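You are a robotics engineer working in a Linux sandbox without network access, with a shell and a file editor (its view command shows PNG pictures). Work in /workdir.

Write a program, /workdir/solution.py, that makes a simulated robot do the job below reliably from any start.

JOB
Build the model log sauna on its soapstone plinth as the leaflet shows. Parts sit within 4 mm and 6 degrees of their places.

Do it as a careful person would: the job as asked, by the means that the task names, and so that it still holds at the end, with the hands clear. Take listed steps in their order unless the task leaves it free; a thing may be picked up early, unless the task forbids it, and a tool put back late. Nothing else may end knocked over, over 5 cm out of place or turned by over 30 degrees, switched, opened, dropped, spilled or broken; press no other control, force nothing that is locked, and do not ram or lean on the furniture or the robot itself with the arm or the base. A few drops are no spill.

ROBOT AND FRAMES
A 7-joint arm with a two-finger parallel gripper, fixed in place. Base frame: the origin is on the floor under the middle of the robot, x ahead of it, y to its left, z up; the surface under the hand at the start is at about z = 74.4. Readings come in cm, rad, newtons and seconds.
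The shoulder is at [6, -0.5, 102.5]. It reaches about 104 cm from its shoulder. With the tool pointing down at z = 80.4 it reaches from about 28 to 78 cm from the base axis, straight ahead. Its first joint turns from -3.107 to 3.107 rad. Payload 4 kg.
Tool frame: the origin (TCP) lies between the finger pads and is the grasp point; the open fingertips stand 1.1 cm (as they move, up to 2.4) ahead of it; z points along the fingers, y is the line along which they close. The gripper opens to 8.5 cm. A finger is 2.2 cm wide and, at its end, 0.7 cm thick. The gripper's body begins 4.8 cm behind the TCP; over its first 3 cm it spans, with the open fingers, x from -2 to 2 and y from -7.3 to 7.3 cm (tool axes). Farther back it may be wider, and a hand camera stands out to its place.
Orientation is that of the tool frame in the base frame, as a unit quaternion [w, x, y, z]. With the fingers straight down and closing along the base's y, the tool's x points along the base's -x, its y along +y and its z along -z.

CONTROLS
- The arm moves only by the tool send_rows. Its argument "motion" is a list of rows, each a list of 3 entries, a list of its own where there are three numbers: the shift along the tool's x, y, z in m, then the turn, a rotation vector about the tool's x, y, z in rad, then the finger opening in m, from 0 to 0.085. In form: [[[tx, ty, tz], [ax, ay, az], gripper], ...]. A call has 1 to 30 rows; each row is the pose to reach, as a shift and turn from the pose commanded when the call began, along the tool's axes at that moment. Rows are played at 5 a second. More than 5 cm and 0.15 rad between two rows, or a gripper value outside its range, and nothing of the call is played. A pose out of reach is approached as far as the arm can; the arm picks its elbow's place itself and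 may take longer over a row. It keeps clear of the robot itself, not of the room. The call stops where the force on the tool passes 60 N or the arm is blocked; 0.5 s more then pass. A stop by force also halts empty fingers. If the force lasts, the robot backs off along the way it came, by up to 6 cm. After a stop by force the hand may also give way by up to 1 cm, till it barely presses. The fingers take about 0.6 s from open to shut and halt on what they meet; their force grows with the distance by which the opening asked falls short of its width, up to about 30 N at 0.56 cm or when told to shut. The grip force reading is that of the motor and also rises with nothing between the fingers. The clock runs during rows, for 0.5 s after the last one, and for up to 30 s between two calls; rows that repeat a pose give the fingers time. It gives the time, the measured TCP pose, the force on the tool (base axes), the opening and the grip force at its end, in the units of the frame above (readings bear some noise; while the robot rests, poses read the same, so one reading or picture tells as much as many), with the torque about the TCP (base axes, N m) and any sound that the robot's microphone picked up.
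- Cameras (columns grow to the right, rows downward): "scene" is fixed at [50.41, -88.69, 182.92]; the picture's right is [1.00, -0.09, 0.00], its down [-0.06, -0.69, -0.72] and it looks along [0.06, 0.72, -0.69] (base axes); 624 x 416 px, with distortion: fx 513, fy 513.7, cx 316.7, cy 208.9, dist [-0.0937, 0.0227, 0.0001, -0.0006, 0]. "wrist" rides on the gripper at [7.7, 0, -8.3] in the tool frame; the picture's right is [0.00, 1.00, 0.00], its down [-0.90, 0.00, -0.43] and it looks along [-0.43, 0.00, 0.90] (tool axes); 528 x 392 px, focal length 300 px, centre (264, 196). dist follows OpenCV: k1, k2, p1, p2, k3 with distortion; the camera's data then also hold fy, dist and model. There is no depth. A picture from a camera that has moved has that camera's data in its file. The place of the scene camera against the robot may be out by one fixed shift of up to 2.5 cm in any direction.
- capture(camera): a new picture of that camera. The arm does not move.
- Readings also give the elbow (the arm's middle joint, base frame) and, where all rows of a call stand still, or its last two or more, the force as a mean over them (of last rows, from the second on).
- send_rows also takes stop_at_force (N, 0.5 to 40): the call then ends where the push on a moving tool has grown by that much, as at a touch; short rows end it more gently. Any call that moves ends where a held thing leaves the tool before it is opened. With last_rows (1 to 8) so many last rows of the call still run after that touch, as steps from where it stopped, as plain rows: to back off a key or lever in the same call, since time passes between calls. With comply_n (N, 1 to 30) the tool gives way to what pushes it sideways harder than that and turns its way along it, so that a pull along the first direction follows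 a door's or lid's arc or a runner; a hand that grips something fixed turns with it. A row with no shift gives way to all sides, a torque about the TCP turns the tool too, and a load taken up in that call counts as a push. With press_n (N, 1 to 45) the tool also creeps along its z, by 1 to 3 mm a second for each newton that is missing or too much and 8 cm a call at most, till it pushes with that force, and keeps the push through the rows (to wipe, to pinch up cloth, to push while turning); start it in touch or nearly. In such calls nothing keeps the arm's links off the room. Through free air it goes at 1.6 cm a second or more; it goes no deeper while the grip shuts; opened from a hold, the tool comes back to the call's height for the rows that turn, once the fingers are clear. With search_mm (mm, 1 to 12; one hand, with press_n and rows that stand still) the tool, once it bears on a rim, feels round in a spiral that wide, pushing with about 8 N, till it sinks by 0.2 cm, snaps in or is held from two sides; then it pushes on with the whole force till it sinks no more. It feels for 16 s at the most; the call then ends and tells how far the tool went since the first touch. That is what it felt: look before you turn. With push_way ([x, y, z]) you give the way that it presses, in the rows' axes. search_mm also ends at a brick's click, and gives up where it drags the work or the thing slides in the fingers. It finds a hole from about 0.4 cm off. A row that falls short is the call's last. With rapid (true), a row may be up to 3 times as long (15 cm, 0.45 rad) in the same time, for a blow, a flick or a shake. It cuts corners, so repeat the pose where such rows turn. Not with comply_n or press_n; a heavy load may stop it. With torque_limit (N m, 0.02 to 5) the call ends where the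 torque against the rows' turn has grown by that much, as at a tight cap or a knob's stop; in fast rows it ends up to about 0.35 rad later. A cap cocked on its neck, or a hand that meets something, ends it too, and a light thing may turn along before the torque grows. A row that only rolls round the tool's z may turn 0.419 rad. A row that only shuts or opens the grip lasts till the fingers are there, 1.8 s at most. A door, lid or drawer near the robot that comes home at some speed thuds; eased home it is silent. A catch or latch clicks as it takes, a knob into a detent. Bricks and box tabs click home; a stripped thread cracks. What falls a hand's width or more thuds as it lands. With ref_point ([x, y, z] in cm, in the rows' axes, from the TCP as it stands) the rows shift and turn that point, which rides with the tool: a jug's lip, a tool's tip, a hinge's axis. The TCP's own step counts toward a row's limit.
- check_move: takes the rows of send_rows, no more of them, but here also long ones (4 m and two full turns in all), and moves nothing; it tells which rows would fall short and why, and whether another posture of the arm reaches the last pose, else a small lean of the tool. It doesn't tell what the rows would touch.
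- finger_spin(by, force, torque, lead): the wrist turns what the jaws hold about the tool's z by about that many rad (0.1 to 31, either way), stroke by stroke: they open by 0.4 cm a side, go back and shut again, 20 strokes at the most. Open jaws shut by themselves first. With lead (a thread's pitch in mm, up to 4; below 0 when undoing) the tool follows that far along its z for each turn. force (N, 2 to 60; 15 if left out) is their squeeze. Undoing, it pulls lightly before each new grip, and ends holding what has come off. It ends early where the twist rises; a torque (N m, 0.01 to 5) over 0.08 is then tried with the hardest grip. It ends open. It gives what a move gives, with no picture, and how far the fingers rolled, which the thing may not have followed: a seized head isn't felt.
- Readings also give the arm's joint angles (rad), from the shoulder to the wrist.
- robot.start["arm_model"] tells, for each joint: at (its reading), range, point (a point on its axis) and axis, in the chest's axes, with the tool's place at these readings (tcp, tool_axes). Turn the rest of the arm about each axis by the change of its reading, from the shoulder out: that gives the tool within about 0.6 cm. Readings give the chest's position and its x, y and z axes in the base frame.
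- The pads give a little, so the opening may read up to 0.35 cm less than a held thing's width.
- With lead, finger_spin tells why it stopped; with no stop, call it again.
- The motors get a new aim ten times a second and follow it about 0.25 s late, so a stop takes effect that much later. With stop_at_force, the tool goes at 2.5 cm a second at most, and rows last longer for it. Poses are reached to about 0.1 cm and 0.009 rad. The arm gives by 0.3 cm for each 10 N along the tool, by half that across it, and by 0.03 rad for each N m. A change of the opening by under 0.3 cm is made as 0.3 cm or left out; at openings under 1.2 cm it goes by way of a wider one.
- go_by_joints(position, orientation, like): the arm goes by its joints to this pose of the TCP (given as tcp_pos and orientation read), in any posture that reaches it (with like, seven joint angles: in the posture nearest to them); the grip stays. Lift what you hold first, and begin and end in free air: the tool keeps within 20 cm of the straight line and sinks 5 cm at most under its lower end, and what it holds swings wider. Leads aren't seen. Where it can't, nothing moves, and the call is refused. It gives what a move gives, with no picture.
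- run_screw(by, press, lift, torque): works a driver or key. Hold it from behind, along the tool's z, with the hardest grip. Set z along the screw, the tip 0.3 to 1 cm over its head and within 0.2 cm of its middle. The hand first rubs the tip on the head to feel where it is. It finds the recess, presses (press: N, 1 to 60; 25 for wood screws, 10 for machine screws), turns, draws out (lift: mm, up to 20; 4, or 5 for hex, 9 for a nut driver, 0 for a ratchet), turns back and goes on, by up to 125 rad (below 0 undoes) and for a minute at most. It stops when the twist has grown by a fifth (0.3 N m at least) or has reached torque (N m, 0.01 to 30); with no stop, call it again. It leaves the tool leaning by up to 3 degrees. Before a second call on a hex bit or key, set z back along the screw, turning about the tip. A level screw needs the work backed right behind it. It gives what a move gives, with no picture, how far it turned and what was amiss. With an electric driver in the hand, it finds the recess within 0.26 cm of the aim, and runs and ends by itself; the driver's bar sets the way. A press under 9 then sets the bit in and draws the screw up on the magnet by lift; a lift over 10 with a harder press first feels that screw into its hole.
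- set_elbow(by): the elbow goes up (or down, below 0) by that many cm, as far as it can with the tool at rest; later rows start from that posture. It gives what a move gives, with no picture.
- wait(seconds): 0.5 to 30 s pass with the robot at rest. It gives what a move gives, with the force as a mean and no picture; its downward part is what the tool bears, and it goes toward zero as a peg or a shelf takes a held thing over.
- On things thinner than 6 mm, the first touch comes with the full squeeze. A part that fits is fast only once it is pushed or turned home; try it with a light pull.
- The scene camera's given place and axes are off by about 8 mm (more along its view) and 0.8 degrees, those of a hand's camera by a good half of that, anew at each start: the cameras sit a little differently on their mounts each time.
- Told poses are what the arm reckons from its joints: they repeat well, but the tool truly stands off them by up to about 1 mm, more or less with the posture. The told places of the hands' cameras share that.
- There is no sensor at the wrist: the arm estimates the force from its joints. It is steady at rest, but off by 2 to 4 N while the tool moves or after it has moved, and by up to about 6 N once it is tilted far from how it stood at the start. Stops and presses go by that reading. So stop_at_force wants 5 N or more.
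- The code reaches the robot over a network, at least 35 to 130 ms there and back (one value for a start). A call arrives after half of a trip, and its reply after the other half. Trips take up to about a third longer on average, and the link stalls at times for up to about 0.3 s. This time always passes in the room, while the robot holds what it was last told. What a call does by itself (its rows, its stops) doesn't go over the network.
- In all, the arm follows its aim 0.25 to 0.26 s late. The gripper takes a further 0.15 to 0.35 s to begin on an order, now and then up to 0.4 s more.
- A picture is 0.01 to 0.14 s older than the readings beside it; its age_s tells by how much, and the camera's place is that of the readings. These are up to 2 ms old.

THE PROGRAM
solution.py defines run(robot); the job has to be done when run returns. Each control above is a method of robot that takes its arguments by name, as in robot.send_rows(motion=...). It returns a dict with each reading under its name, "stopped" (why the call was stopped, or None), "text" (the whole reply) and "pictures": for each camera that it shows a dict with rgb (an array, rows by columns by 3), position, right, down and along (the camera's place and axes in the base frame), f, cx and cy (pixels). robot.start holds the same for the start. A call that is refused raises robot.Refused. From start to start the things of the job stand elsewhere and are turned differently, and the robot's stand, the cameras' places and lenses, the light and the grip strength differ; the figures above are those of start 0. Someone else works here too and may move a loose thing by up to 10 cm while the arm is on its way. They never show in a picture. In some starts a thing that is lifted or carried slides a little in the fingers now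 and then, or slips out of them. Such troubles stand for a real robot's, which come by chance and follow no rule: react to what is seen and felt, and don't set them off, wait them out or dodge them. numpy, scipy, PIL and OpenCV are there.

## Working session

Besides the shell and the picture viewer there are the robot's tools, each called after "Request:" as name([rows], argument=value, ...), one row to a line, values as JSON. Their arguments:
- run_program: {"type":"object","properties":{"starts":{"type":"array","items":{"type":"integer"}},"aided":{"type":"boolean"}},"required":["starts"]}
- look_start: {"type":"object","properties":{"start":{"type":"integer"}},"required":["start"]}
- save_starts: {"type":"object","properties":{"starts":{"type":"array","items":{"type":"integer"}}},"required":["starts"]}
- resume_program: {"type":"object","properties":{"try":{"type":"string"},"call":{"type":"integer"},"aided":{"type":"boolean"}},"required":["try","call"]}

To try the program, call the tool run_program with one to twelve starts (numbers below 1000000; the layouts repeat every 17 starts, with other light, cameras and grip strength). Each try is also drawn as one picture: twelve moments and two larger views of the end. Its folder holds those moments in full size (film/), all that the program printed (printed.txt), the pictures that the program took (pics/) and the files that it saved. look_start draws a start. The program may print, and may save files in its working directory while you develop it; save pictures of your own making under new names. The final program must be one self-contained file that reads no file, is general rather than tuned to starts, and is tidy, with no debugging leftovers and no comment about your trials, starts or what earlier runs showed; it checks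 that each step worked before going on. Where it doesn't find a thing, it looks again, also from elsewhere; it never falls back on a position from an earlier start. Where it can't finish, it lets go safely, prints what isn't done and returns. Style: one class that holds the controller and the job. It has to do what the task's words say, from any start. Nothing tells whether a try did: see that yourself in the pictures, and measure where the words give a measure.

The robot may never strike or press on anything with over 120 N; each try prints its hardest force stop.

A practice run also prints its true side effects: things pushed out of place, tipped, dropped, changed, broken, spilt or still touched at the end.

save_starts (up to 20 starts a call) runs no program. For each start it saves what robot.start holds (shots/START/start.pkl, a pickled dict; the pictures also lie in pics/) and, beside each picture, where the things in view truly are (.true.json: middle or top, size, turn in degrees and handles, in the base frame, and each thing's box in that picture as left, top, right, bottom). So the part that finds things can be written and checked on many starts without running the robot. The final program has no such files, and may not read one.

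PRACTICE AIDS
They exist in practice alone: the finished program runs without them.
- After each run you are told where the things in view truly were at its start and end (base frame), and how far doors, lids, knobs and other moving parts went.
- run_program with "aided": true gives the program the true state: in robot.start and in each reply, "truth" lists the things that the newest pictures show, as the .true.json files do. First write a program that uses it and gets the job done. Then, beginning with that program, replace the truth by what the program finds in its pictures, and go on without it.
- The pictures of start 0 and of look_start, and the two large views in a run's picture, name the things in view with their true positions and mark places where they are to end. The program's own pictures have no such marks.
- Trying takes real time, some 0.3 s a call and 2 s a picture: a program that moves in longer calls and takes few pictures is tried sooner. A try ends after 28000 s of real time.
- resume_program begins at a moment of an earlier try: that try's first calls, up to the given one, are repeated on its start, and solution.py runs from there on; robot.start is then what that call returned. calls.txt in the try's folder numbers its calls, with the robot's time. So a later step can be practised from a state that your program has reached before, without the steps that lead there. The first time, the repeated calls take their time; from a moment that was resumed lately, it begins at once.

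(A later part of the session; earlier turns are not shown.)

```bash
cd /workdir && ls && wc -l src/*.py && cat mk.sh devtail.py
```

```text
a_core_geofit.py
base.py
cal.pkl
det.pkl
dev.py
dev2.py
devtail.py
dims.json
exp1.py
geofit.py
mk.sh
mont.py
pics
runs
shots
show.py
solution.py
src
start0
sv.py
t1.py
t10.py
t11.py
t2.py
t3.py
t4.py
t5.py
t6.py
t7.py
t8.py
t9.py
t_col.py
tools.py
top.py
v
  129 src/a_core.py
  183 src/b_kit.py
  243 src/c_vision.py
  172 src/d_arm.py
  195 src/e_see.py
   89 src/f_plan.py
  113 src/g_job.py
    4 src/z_run.py
 1128 total
#!/bin/bash
# ./mk.sh dev [extra.py] -> solution with traces ; ./mk.sh -> clean
cd /workdir
if [ "$1" = dev ]; then cat src/*.py devtail.py $2 > solution.py; else cat src/*.py | grep -v '#D$' > solution.py; fi
python3 -c "import ast;ast.parse(open('solution.py').read())" && wc -l solution.py


# ---- development only
import pickle, time, traceback
np.set_printoptions(precision=2, suppress=True, linewidth=250)
class Counted:
    def __init__(s, r): s.r = r; s.n = 0; s.start = r.start; s.Refused = r.Refused; s.truth = {}
    def __getattr__(s, name):
        def call(**k):
            s.n += 1; out = getattr(s.r, name)(**k)
            if out.get('truth') and name == 'capture': s.truth[s.n] = out['truth']
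            return out
        return call
_log = None; _snaps = {}; _states = {}
def _trace(self, *a): print("%4d" % self.robot.n, *a, file=_log, flush=True)
def _pack(t): return t and (t.kind, t.pose.copy(), t.shape.pieces if t.kind == 'lump' else None)
def _snapshot(self, view):
    _snaps[self.robot.n] = dict(gap=self.gap, grip=self.grip, mount_error=self.mount_error, palette=self.palette, table=self.table, mat=self.mat,
        plinth=_pack(self.plinth), loose=[_pack(t) for t in self.loose], built=[_pack(t) for t in self.built], held=_pack(self.held),
        hold=getattr(self, 'hold', None), width=getattr(self, 'width', None), told=view.told)
SaunaBuilder.trace = _trace; SaunaBuilder.snapshot = _snapshot
def restore(b, st):
    un = lambda p: p and thing_of(p[0], p[1], p[2] and solid(p[2]))
    for k in ('grip', 'mount_error', 'palette', 'table', 'mat', 'hold', 'width'): setattr(b, k, st[k])
    b.plinth = un(st['plinth']); b.held = un(st['held']); b.loose = [un(p) for p in st['loose']]; b.built = [un(p) for p in st['built']]
def run(robot):
    global _log
    _log = open('trace.txt', 'w'); t0 = time.time(); c0 = time.process_time()
    b = SaunaBuilder(Counted(robot))
    try:
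        if 'EXPERIMENT' in globals(): EXPERIMENT(b)
        else: b.build()
    except Exception:
        b.trace(traceback.format_exc()); print(traceback.format_exc()[-400:])
    pickle.dump((_snaps, b.robot.truth), open('snaps.pkl', 'wb'))
    print('built', len(b.built), 'calls', b.robot.n, 'real %.0f cpu %.0f' % (time.time() - t0, time.process_time() - c0), 'lost', open('trace.txt').read().count('LOST'))
```

```bash
cd /workdir && cat src/a_core.py src/b_kit.py
```

```text
import functools
import itertools
from collections import Counter
from types import SimpleNamespace

import cv2
import numpy as np
from scipy import ndimage
from scipy.spatial import ConvexHull
from scipy.spatial.transform import Rotation

# ---------------------------------------------------------------- poses


def pose(at=(0, 0, 0), turn=(0, 0, 0)):
    """4 x 4 pose from a position and a rotation vector or matrix."""
    T = np.eye(4)
    T[:3, :3] = turn if np.ndim(turn) == 2 else cv2.Rodrigues(np.array(turn, float))[0]
    T[:3, 3] = at
    return T


def spin(axis, degrees):
    return pose(turn=np.eye(3)["xyz".index(axis)] * np.radians(degrees))


def inv(T):
    return pose(-T[:3, :3].T @ T[:3, 3], T[:3, :3].T)


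def apply(T, points):
    return np.asarray(points, float) @ T[:3, :3].T + T[:3, 3]


def unit(vector):
    return np.asarray(vector, float) / np.linalg.norm(vector)


def raised(T, by):
    return pose((0, 0, by)) @ T


def rotvec(R):
    return Rotation.from_matrix(R[:3, :3]).as_rotvec()


def heading(T):
    return np.degrees(np.arctan2(T[1, 0], T[0, 0]))


def apart(A, B):
    """Distance (cm) and angle (degrees) between two poses."""
    return np.linalg.norm(A[:3, 3] - B[:3, 3]), np.degrees(np.linalg.norm(rotvec(inv(A) @ B)))


def between(A, B, share):
    turn = pose(turn=rotvec(inv(A) @ B) * share)[:3, :3]
    return pose(A[:3, 3] + (B[:3, 3] - A[:3, 3]) * share, A[:3, :3] @ turn)


# ---------------------------------------------------------------- solids made of convex pieces


def box(x, y, z):
    """Corners of a box; each side is a (low, high) pair or a half width."""
    return np.array(list(itertools.product(*[s if np.ndim(s) else (-s, s) for s in (x, y, z)])), float)


def face_planes(pieces):
    """The planes of each piece, padded to one length with planes that exclude nothing."""
    sets = [np.unique(ConvexHull(v).equations.round(5) + 0.0, axis=0) for v in pieces]
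    planes = np.tile([0, 0, 0, -1e3], (len(sets), max(map(len, sets)), 1))
    for row, found in zip(planes, sets):
        row[:len(found)] = found
    return planes.astype(np.float32)


def plane_heights(planes, points):
    flat = planes.reshape(-1, 4)
    return (np.float32(points) @ flat[:, :3].T + flat[:, 3]).reshape(-1, *planes.shape[:2])


def distance(planes, points):
    """Lower bound on the distance of points from a solid, below 0 inside."""
    return plane_heights(planes, points).max(2).min(1)


def ray_entries(planes, eye, points):
    """For the rays eye -> point, the share of the way at which each piece is entered (inf: missed)."""
    start = plane_heights(planes, [eye])
    slope = plane_heights(planes, points) - start
    with np.errstate(divide="ignore", invalid="ignore"):
        cross = -start / slope
    enter = np.where(slope < 0, cross, 0).max(2)
    leave = np.where(slope >= 0, cross, np.inf).min(2)
    return np.where((enter < leave) & (leave > 0), enter, np.inf)


def creases(vertices):
    """The edges of a convex piece: two corner indices and the normals of the two faces."""
    hull = ConvexHull(vertices)
    for a, others in enumerate(hull.neighbors):
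        for b in others:
            if a < b and hull.equations[a, :3] @ hull.equations[b, :3] < 0.97:
                i, j = sorted(set(hull.simplices[a]) & set(hull.simplices[b]))
                yield i, j, hull.equations[a, :3], hull.equations[b, :3]


def edge_samples(pieces, planes, spacing=0.25):
    """Points on the edges that show on the outside of a solid: place, direction and the two faces' normals."""
    rows = []
    for v in pieces:
        for i, j, n1, n2 in creases(v):
            length = np.linalg.norm(v[j] - v[i])
            if length < 0.45:
                continue
            count = int(round(min(length, 2 * np.sqrt(length)) / spacing))
            share = (np.arange(count) + 0.75) / (count + 0.5)
            way = (v[j] - v[i]) / length
            at = v[i] + share[:, None] * (v[j] - v[i])
            bare, walled = [], []
            for n, other in ((n1, n2), (n2, n1)):
                out = other - n * (other @ n)
                out *= 0.03 / np.linalg.norm(out)
                bare.append(distance(planes, at + 0.02 * n - out) > 0)
                walled.append(distance(planes, at + 0.02 * n + out) < 0)
            shows = bare[0] & bare[1] | bare[0] & walled[0] | bare[1] & walled[1]
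            rows += [np.r_[p, way, n1, n2] for p in at[shows]]
    return np.array(rows)


def resting_poses(corners, middle, same):
    """The ways in which a shape can lie on a level top, upright first; its middle is over the origin."""
    rests, downs = [], []
    for plane in sorted(face_planes([corners])[0].astype(float), key=lambda p: p[2]):
        turn = Rotation.align_vectors([[0, 0, -1]], [plane[:3]])[0].as_matrix()
        T = pose((*-(turn @ middle)[:2], -plane[3]), turn)
        placed = apply(T, corners)
        foot = cv2.convexHull(np.float32(placed[placed[:, 2] < 0.03, :2]))
        steady = cv2.pointPolygonTest(foot, (0, 0), True) > 0.2 * apply(T, middle)[2]
        if steady and all(down @ S[:3, :3] @ plane[:3] < 0.98 for down in downs for S in same):
            rests.append(T)
            downs.append(plane[:3])
    return rests


def solid(pieces, colour=None, turns=2, flips=False):
    """A rigid shape. It looks the same after 1 / turns of a turn about z and, with flips, upside down."""
    planes = face_planes(pieces)
    corners = np.vstack(pieces)
    low, high = corners.min(0), corners.max(0)
    middle = (low + high) / 2
    wire = np.vstack([np.linspace(v[i], v[j], 2 + int(np.linalg.norm(v[j] - v[i]) / 0.6))
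                      for v in pieces for i, j, _, _ in creases(v)])
    shape = SimpleNamespace(pieces=pieces, planes=planes, corners=corners, low=low, high=high, middle=middle,
                            core=planes + np.float32([0, 0, 0, 0.004]), bounds=face_planes([box(*zip(low, high))]),
                            wire=np.unique(wire.round(3), axis=0), colour=colour)
    shape.same = [spin("z", 360 * k / turns) @ pose((0, 0, f * high[2])) @ spin("x", 180 * f)
                  for f in range(1 + flips) for k in range(turns)]
    if colour:
        shape.edges = edge_samples(pieces, planes)
        shape.rests = resting_poses(corners, middle, shape.same)
    return shape


def room_between(a, A, b, B, cap):
    """Free room between the solid a at A and the solid b at B, told up to cap; below 0 they overlap."""
    room = cap
    for first, second, T in ((a, b, inv(B) @ A), (b, a, inv(A) @ B)):
        points = apply(T, first.wire)
        near = points[((points > second.low - cap) & (points < second.high + cap)).all(1)]
        if len(near):
            room = min(room, float(distance(second.planes, near).min()))
    return room


# ---------------------------------------------------------------- the kit (cm; origin under a part's middle)

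FLOOR = 1.4                 # top of the plinth's slab
WALL_X, WALL_Y = 6.8, 4.5   # the walls' middle planes, from the middle of the house
COURSE = 1.3                # rise from one layer of logs to the next
NOTCH = 0.98                # half the width of a notch
HEARTH = (2.8, 0.8)         # middle of the red frame that takes the stove
SOCKET_FLOOR = 6.87         # where the chimney stands, over the roof's eaves


def log_pieces(x0, x1, notches, half=False):
    """A chamfered log with notches above and below, or the upper half of one."""
    top = 1.27 if half else 2.5
    cuts = [x0] + [x + s * NOTCH for x in notches for s in (-1, 1)] + [x1]
    pieces = [box((x - NOTCH, x + NOTCH), 0.9, (0 if half else 0.6, top - 0.6)) for x in notches]
    for a, b in zip(cuts[::2], cuts[1::2]):
        pieces.append(np.vstack([box((a, b), 0.9, (0 if half else 0.29, top - 0.29)),
                                 box((a + 0.1, b - 0.1), 0.6, (top,) if half else (0, top))]))
    return pieces


def frame_pieces(outer, inner, z):
    return [box(outer, (inner, outer), z) * (1, s, 1) for s in (1, -1)] + \
           [box((inner, outer), inner, z) * (s, 1, 1) for s in (1, -1)]


def kit_shapes():
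    front = log_pieces(-9.5, -2.29, [-WALL_X], True) + log_pieces(2.29, 9.5, [WALL_X], True)
    plinth = [box(10.76, (-8.44, 7.95), (0, FLOOR)), box(1.75, (-8, -6.33), (FLOOR, FLOOR + 0.39))]
    plinth += [v + (0, WALL_Y, FLOOR) for v in log_pieces(-9.5, 9.5, [-WALL_X, WALL_X], True)]
    plinth += [v + (0, -WALL_Y, FLOOR) for v in front]
    plinth += [v + (*HEARTH, FLOOR) for v in frame_pieces(1.81, 1.52, (0, 0.6))]

    flange = np.vstack([box((1.6, 2.9), (0.98, 1.33), (0.4, 6.04)), box((1.6, 2.9), (1.1, 1.33), (0, 6.44))])
    door = [box(1.6, 0.6, (0, 6.42))] + [box((1.6, 2.2), 0.98, (0, 6.42)) * (s, 1, 1) for s in (1, -1)]
    door += [flange * (s, t, 1) for s in (1, -1) for t in (1, -1)]

    cuts = [-7, -WALL_Y - NOTCH, -WALL_Y + NOTCH, WALL_Y - NOTCH, WALL_Y + NOTCH, 7]
    gable = [np.vstack([box(7, 0.9, (0.6, 1.67)), box((0,), 0.9, (5.86,))])]
    gable += [np.vstack([box((a, b), 0.9, (0.29, 0.6)), box((a + 0.1, b - 0.1), 0.6, (0,))])
              for a, b in zip(cuts[::2], cuts[1::2])]

    slope = np.vstack([box(10, (7.91,), (0,)), box(10, (0,), (4.85,))])
    roof = [np.vstack([slope, slope + (0, 0.31, 0.52)]) * (1, s, 1) for s in (1, -1)]
    roof += [box(10, 0.78, (4.9, SOCKET_FLOOR)), box(1.48, 1.48, (4.3, SOCKET_FLOOR))]
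    roof += frame_pieces(1.48, 1.2, (SOCKET_FLOOR, 7.85))

    board = np.vstack([box(21.15, (-9.3, -9), (0.3,)), box(21.15, (7.6, 7.9), (29.3,))])
    return {
        "plinth": solid(plinth, "stone", turns=1),
        "leaflet": solid([board, box(21.15, (-9.1, 10.2), (0, 0.3))], "stone", turns=1),
        "long log": solid(log_pieces(-9.5, 9.5, [-WALL_X, WALL_X]), "wood", flips=True),
        "short log": solid(log_pieces(-7, 7, [-WALL_Y, WALL_Y]), "wood", flips=True),
        "stub log": solid(log_pieces(-3.6, 3.6, [0.9]), "wood", turns=1, flips=True),
        "gable": solid(gable, "wood"),
        "roof": solid(roof, "dark"),
        "door": solid(door, "paint"),
        "stove": solid([box(1.38, 1.38, (0, 3.29))], "dark", turns=4),
        "chimney": solid([box(1.08, 1.08, (0, 4)), box(1.33, 1.33, (4, 4.45))], "dark", turns=4),
    }


SHAPES = kit_shapes()


def thing_of(kind, T, shape=None):
    return SimpleNamespace(tag=object(), kind=kind, shape=shape or SHAPES[kind], pose=T)


def upright(thing):
    return any((thing.pose @ same)[2, 2] > 0.9 for same in thing.shape.same)


def leaflet_steps():
    """The leaflet's parts in its order: step number, kind, and pose on the plinth."""
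    def layer(k):
        return FLOOR + COURSE * k - 1.25

    def ends(step, kind, k):
        return [(step, kind, pose((s * WALL_X, 0, layer(k))) @ spin("z", 90)) for s in (-1, 1)]

    def sides(step, k):
        return [(step, "stub log", pose((-5.9, -WALL_Y, layer(k))) @ spin("z", 180)),
                (step, "stub log", pose((5.9, -WALL_Y, layer(k)))),
                (step, "long log", pose((0, WALL_Y, layer(k))))]

    eaves = layer(7) + 5.86 - 4.85
    return [(2, "stove", pose((*HEARTH, FLOOR))), (2, "door", pose((0, -WALL_Y, FLOOR))),
            *ends(3, "short log", 1), *sides(4, 2), *ends(5, "short log", 3), *sides(6, 4),
            *ends(7, "short log", 5), *[(8, "long log", pose((0, s * WALL_Y, layer(6)))) for s in (1, -1)],
            *ends(9, "gable", 7), (10, "roof", pose((0, 0, eaves))),
            (11, "chimney", pose((0, 0, eaves + SOCKET_FLOOR)))]


def pinches(kind):
    """Where the pads can hold a part: cost, point, closing axis, width, and how far the tips go past the point."""
    if kind.endswith("log"):
        spots = {"long log": (0, -1.2, 1.2, -2.4, 2.4, -4.4, 4.4), "short log": (0, -1.1, 1.1, -2.1, 2.1),
                 "stub log": (-1.45,)}[kind]
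        return [(0.2 * abs(x), (x, 0, 1.25), axis, width, 0.75) for x in spots for axis, width in ((1, 1.8), (2, 2.5))]
    return {
        "gable": [(0.3 * abs(x), (x, 0, 4 - 0.5 * abs(x)), 1, 1.8, 1.2) for x in (0, -2.2, 2.2, -4.4, 4.4)],
        "door": [(0, (0, 0, 5.2), 1, 1.2, 1.0)] + [(1.5, (x, 0, 5), 1, 2.66, 1.0) for x in (-2.25, 2.25)],
        "stove": [(0, (0, 0, 2.1), axis, 2.8, 0.9) for axis in (0, 1)],
        "chimney": [(0, (0, 0, 4.2), axis, 2.7, 1.3) for axis in (0, 1)],
        "roof": [(0, (0, 0, 6.9), 1, 2.96, 1.3), (3, (0, 0, 7.6), 0, 2.96, 0.3)],
    }[kind]


# ---------------------------------------------------------------- the hand (cm, tool frame)

MOUNT = pose((7.7, 0, -8.28), np.array([[0, 1, 0], [-0.9027, 0, -0.4303], [-0.4303, 0, 0.9027]]).T)


def fingertip(gap):
    """How far the fingertips stand ahead of the TCP at this opening."""
    return 1.1 + 5.715 * (np.sqrt(1 - (gap / 11.43 - 0.103) ** 2) - 0.768)


@functools.cache
def hand_shape(gap):
    """Pads, fingers and links (the pieces that the hand's camera sees), then body, camera and wrist."""
    y, z = gap / 2, fingertip(gap)
    pad = box(1.1, (y, y + 0.72), (z - 3.8, z))
    finger = np.vstack([box(0.8, (y + 0.6, y + 1.35), (z - 0.5,)), box(0.8, (y + 0.6, y + 1.6), (z - 2.4,)),
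                        box(0.8, (y + 0.6, y + 2.2), (z - 4,))])
    knuckle = np.vstack([box(1.95, (y + 0.1, y + 1.5), (z - 3.9,)), box(1.95, (0.4, 2.2), (-8,))])
    link = np.vstack([box(1.4, (y + 1, y + 3.4), (z - 4.2,)), box(1.4, (3.5, 7.3), (-8,))])
    pieces = [v * (1, s, 1) for v in (pad, finger, knuckle, link) for s in (1, -1)]
    return solid(pieces + [box(3.8, 4.4, (-14, -7.5)), box((3, 10.5), 4.6, (-14, -7.2)),
                           box((-7.5, 9), 4.8, (-20, -11.5)), box(4.8, 4.8, (-35, -20))])


FOREARM = solid([box((0, 40), 5, 5)])
RELEASE = 0.7               # by how much the fingers open to let go
NUDGES = 0.13 * np.array([(0, 0), (1, 0), (-1, 0), (0, 1), (0, -1), (1.6, 0.7), (-1.6, -0.7)])
```

```bash
cd /workdir && cat src/c_vision.py
```

```text
# ---------------------------------------------------------------- pictures

HIDDEN, MAT, WOOD, RED, DARK, PALE = range(6)
TINTS = {"wood": [WOOD], "dark": [DARK, RED, PALE], "paint": [RED, PALE, DARK], "stone": [WOOD, RED, DARK, PALE]}
FLAT, FREE = (0, 1, 5), (0, 1, 2, 3, 4, 5)      # shifts along and turns about x, y, z that a fit may make
CELL = 0.25                                     # of maps of the table


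def read_picture(picture, gap):
    rgb = np.float32(picture["rgb"])
    axes = Rotation.from_matrix(np.array([picture["right"], picture["down"], picture["along"]]).T)
    told = pose(picture["position"], axes.as_matrix())
    red, green, blue = cv2.split(np.log(cv2.GaussianBlur(rgb, (0, 0), 0.9) + 8))
    return SimpleNamespace(told=told, camera=told, tool=told @ inv(MOUNT), gap=gap, size=rgb.shape[1::-1],
                           f=picture["f"], centre=np.array([picture["cx"], picture["cy"]]) - 0.5,
                           soft=cv2.GaussianBlur(16 * np.sqrt(rgb), (0, 0), 0.6), light=green,
                           hues=np.dstack([1.5 * green - red - 0.5 * blue, red - green, red - blue]))


def palette_of(views):
    """Greenness, warmth and yellowness of the mat and of grey things in this light."""
    hues = np.vstack([v.hues[::3, ::3].reshape(-1, 3) for v in views])
    light = np.hstack([v.light[::3, ::3].ravel() for v in views])
    mat, grey = np.array([0.3, -0.2, 0]), np.zeros(3)
    for _ in range(3):
        greens = (hues[:, 0] > 0.7 * grey[0] + 0.3 * mat[0]) & (hues[:, 1] < grey[1] - 0.03) & (light < 5.1)
        mat = np.median(hues[greens], axis=0) if greens.any() else mat
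        greys = (np.abs(hues[:, 0]) < 0.5 * mat[0]) & (np.abs(hues[:, 2]) < 0.25) & (light > 4.6) & (light < 5.5)
        grey = np.median(hues[greys], axis=0) if greys.mean() > 0.02 else grey
    return mat - grey, grey


def classify(view, palette):
    mat, grey = palette
    green, warm, yellow = cv2.split(view.hues - np.float32(grey))
    mat_like = (green > 0.5 * mat[0]) & (warm < mat[1] / 2 + 0.1)
    level = np.median(view.light[mat_like] if mat_like.any() else view.light)
    mat_like &= view.light < min(level + 0.9, 5.35)
    wood = (yellow > 0.26) & (yellow + 0.6 * (view.light - level) > 0.55)
    labels = np.select([mat_like, green < -0.3, wood, view.light < level + 0.12], [MAT, RED, WOOD, DARK], PALE)
    view.fingers = silhouette(view, hand_shape(round(view.gap, 1)).pieces[:8], view.tool, 3)
    view.labels = np.where(view.fingers, HIDDEN, labels).astype(np.uint8)
    view.matness = cv2.GaussianBlur(np.float32(mat_like), (0, 0), 1.0)


def pixels(view, points):
    seen = apply(inv(view.camera), points)
    return seen[..., :2] / np.maximum(seen[..., 2:], 0.5) * view.f + view.centre


def framed(view, at, margin=4):
    return ((at > margin) & (at < np.array(view.size) - 1 - margin)).all(-1)


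def pick(image, at):
    column, row = np.moveaxis(np.rint(at).astype(int), -1, 0)
    return image[row.clip(0, image.shape[0] - 1), column.clip(0, image.shape[1] - 1)]


def grown(mask, by):
    disc = cv2.getStructuringElement(cv2.MORPH_ELLIPSE, (2 * abs(by) + 1,) * 2)
    return (cv2.dilate if by > 0 else cv2.erode)(np.uint8(mask), disc) > 0


def filled(size, polygons):
    mask = np.zeros(size[::-1], np.uint8)
    for corners in polygons:
        cv2.fillConvexPoly(mask, cv2.convexHull(np.int32(np.rint(corners * 8))), 1, shift=3)
    return mask


def silhouette(view, pieces, T, grow=0):
    return grown(filled(view.size, [pixels(view, apply(T, v)) for v in pieces]), grow)


def visible_edges(thing, view, others):
    """The edge samples of a thing that show in a view; the last column is 1 or -1 on its outline."""
    edges, eye = thing.shape.edges, view.camera[:3, 3]
    at = pixels(view, apply(thing.pose, edges[:, :3]))
    edges = edges[framed(view, at) & ~pick(view.fingers, at)]
    for other in [thing] + [o for o in others if o is not thing]:
        if len(edges):
            origin, points = apply(inv(other.pose), eye), apply(inv(other.pose) @ thing.pose, edges[:, :3])
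            hidden = ray_entries(other.shape.bounds, origin, points)[:, 0] < 1
            hidden[hidden] = ray_entries(other.shape.core, origin, points[hidden]).min(1) < 0.999
            edges = edges[~hidden]
    at, across = edge_pixels(thing, view, edges)
    own = silhouette(view, thing.shape.pieces, thing.pose)
    return np.c_[edges, 1.0 * pick(own, at - 1.6 * across) - pick(own, at + 1.6 * across)]


def edge_pixels(thing, view, edges):
    at = pixels(view, apply(thing.pose, edges[:, :3]))
    along = pixels(view, apply(thing.pose, edges[:, :3] + 0.05 * edges[:, 3:6])) - at
    return at, along[:, ::-1] * (1, -1) / (np.linalg.norm(along, axis=1, keepdims=True) + 1e-9)


def find_edges(view, at, across, reach, outward=None):
    """Offsets (pixels) and weights of the nearest colour edges, or, with outward, of the rims of the mat."""
    steps = np.arange(-reach - 1, reach + 1.01, 0.5)
    along = across[:, None, None, ::-1] * (1, -1) * np.array([-1.3, 0, 1.3])[:, None]
    grid = np.float32(at[:, None, None] + across[:, None, None] * steps[:, None, None] + along).reshape(len(at), -1, 2)
    image = view.soft if outward is None else view.matness
    profile = cv2.remap(image, grid, None, cv2.INTER_CUBIC, borderMode=cv2.BORDER_REPLICATE)
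    profile = profile.reshape(len(at), len(steps), 3, -1).mean(2)
    change = profile[:, 2:] - profile[:, :-2]
    slope = np.linalg.norm(change, axis=2) if outward is None else 60 * change[..., 0] * outward[:, None]
    before, here, after, steps = slope[:, :-2], slope[:, 1:-1], slope[:, 2:], steps[2:-2]
    merit = np.where((here >= before) & (here > after), here.clip(0, 25) * np.exp(-(steps / reach) ** 2), 0)
    best = np.arange(len(at)), merit.argmax(1)
    bend = np.minimum(before[best] - 2 * here[best] + after[best], -1e-6)
    weight = ((here[best] - 3) / 12).clip(0, 1) * (merit[best] > 0)
    return np.where(weight > 0, steps[best[1]] + 0.25 * (before[best] - after[best]) / bend, 0), weight


def fit(thing, views, others=(), free=FLAT, outline=(), edges=(3, 2, 2), axes=np.eye(3), mount=False):
    """Moves a thing till its model lies on the pictures: first its outline, then all its edges.

    outline and edges list how far (pixels) each round searches. With mount, the camera's seat on the hand
    is fitted too. Returns the share of the model's edges that the pictures bear out.
    """
    support, shown = 0.0, None
    for reach, rough in [(r, True) for r in outline] + [(r, False) for r in edges]:
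        if shown is None:
            shown = [visible_edges(thing, view, others) for view in views]
        frame = pose(apply(thing.pose, thing.shape.middle), axes)
        rows = []
        for view, samples in zip(views, shown):
            samples = samples[samples[:, -1] != 0] if rough else samples
            if len(samples) > 3:
                at, across = edge_pixels(thing, view, samples)
                offset, weight = find_edges(view, at, across, reach, samples[:, -1] if rough else None)
                seen = apply(inv(view.camera) @ thing.pose, samples[:, :3])
                pull = np.c_[across, -(across * seen[:, :2]).sum(1) / seen[:, 2]] * view.f / seen[:, 2:]
                back = inv(frame) @ view.camera
                local = pull @ back[:3, :3].T
                moves = np.c_[local, np.cross(apply(back, seen), local)][:, free]
                rows.append(np.c_[offset, weight, np.abs(samples[:, 3]) > 0.7, moves, -np.c_[pull, np.cross(seen, pull)] * mount])
        if not rows:
            return 0.0
        rows = np.vstack(rows)
        offset, weight, lengthwise, J = rows[:, 0], rows[:, 1], rows[:, 2] > 0, rows[:, 3:]
        damping = np.diag(np.where(np.r_[free, FREE] < 3, 10, 300))
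        miss = offset
        for scale in np.geomspace(0.6 * reach, 0.8 if rough else 0.35, 8):
            trust = weight / (1 + (miss / scale) ** 2)
            step = np.linalg.solve(J.T @ (J * trust[:, None]) + damping, J.T @ (trust * offset))
            miss = offset - J @ step
        twist = np.eye(6)[:, free] @ step[:-6]
        thing.pose = frame @ pose(twist[:3], twist[3:]) @ inv(frame) @ thing.pose
        for view in views:
            view.camera = view.camera @ pose(step[-6:-3], step[-3:])
        borne_out = (np.abs(miss) < (1.5 if rough else 0.75)) * np.minimum(4 * weight, 1)
        support = np.mean([borne_out[group].sum() / (group.sum() + 2) for group in (lengthwise, ~lengthwise)])
        if np.abs(J @ step).max() > 1.5:
            shown = None
    return support


def hunt(thing, views, others, free, frame, sweeps):
    """Like fit, for a thing that may be well off: tries each sweep of displacements (in frame) in turn."""
    most = first = fit(thing, views, others, free, edges=(4, 3, 2), axes=frame[:3, :3])
    for sweep in sweeps:
        start = thing.pose
        for change in sweep:
            trial = thing_of(thing.kind, frame @ change @ inv(frame) @ start)
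            support = fit(trial, views, others, free, edges=(6, 3, 2), axes=frame[:3, :3])
            if support > max(most, first + 0.08):
                thing.pose, most = trial.pose, support
    return most


def coverage(thing, views):
    """How much (square cm) of a thing's silhouettes falls on each colour class."""
    areas = np.zeros(6)
    for view in views:
        counts = np.bincount(view.labels[silhouette(view, thing.shape.pieces, thing.pose, -1)], minlength=6)
        areas += counts * (np.linalg.norm(thing.pose[:3, 3] - view.camera[:3, 3]) / view.f) ** 2
    areas[HIDDEN] = 1e-6
    return areas


def colours_match(thing, areas):
    return areas[MAT] < 0.07 * areas.sum() and areas[TINTS[thing.shape.colour]].sum() > 0.5 * areas.sum()


def best_views(views, point, count):
    """The views that show a point nearest and most squarely, and from different sides."""
    def cost(view):
        at, way = pixels(view, point), view.camera[:3, 3] - point
        off = np.linalg.norm(at - view.centre + (0, 40)) / view.f
        alike = sum(np.exp(-3 * np.linalg.norm(unit(way) - unit(v.camera[:3, 3] - point))) for v in chosen)
        return np.linalg.norm(way) * (1 + off ** 2) + 40 * pick(view.fingers, at) + 50 * alike

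    chosen, left = [], [v for v in views if framed(v, pixels(v, point))]
    while left and len(chosen) < count:
        chosen.append(left.pop(int(np.argmin([cost(v) for v in left]))))
    return chosen


def table_votes(views, corner, size, height, screens=()):
    """For each cell of a level map, how many views see each colour class through it and past the screens."""
    votes = np.zeros((6, *size[::-1]), np.float32)
    for view in views:
        lens = np.array([[view.f, 0, view.centre[0]], [0, view.f, view.centre[1]], [0, 0, 1]])
        H = lens @ inv(view.camera)[:3] @ np.array([[CELL, 0, corner[0]], [0, CELL, corner[1]], [0, 0, height], [0, 0, 1]])
        labels = view.labels.copy()
        for thing in screens:
            labels[silhouette(view, thing.shape.pieces, thing.pose, 4) & (labels != MAT)] = HIDDEN
        labels = cv2.warpPerspective(labels, H, size, flags=cv2.INTER_NEAREST | cv2.WARP_INVERSE_MAP)
        depth = H[2, 0] * np.arange(size[0]) + H[2, 1] * np.arange(size[1])[:, None] + H[2, 2]
        votes += labels * ((depth > 5) & (depth < 70)) == np.arange(6)[:, None, None]
    votes[HIDDEN] = 0
    return votes


def placement(blob, corner, shape, rest):
    """The level pose at which the footprint of a shape, resting so, best matches a patch of the map."""
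    def match(angle):
        T = spin("z", angle) @ rest
        inside = filled((2 * half + 1,) * 2, [apply(T, shape.corners)[:, :2] / CELL + half])
        score = cv2.filter2D(patch, -1, np.float32(1.6 * inside - 0.6 * grown(inside, 3)) / inside.sum(),
                             borderType=cv2.BORDER_CONSTANT)
        _, best, _, at = cv2.minMaxLoc(score)
        return best, angle, pose((*(corner + CELL * np.array(at)), 0)) @ T

    patch = np.float32(blob)
    half = int(np.linalg.norm(apply(rest, shape.corners)[:, :2], axis=1).max() / CELL) + 4
    angle = max(map(match, range(0, 180, 6)))[1]
    score, _, T = max(map(match, angle + np.arange(-3, 3.1, 1.5)))
    return score, T


def footprint(shape, T):
    return cv2.convexHull(np.float32(apply(T, shape.corners)[:, :2]))[:, 0]


def misfit(shape, A, B):
    """Distance (cm) and angle (degrees) between two poses of a shape, its symmetries allowed for."""
    middle = pose(shape.middle)
    return min((apart(A @ S @ middle, B @ middle) for S in shape.same), key=lambda gap: gap[1])
```

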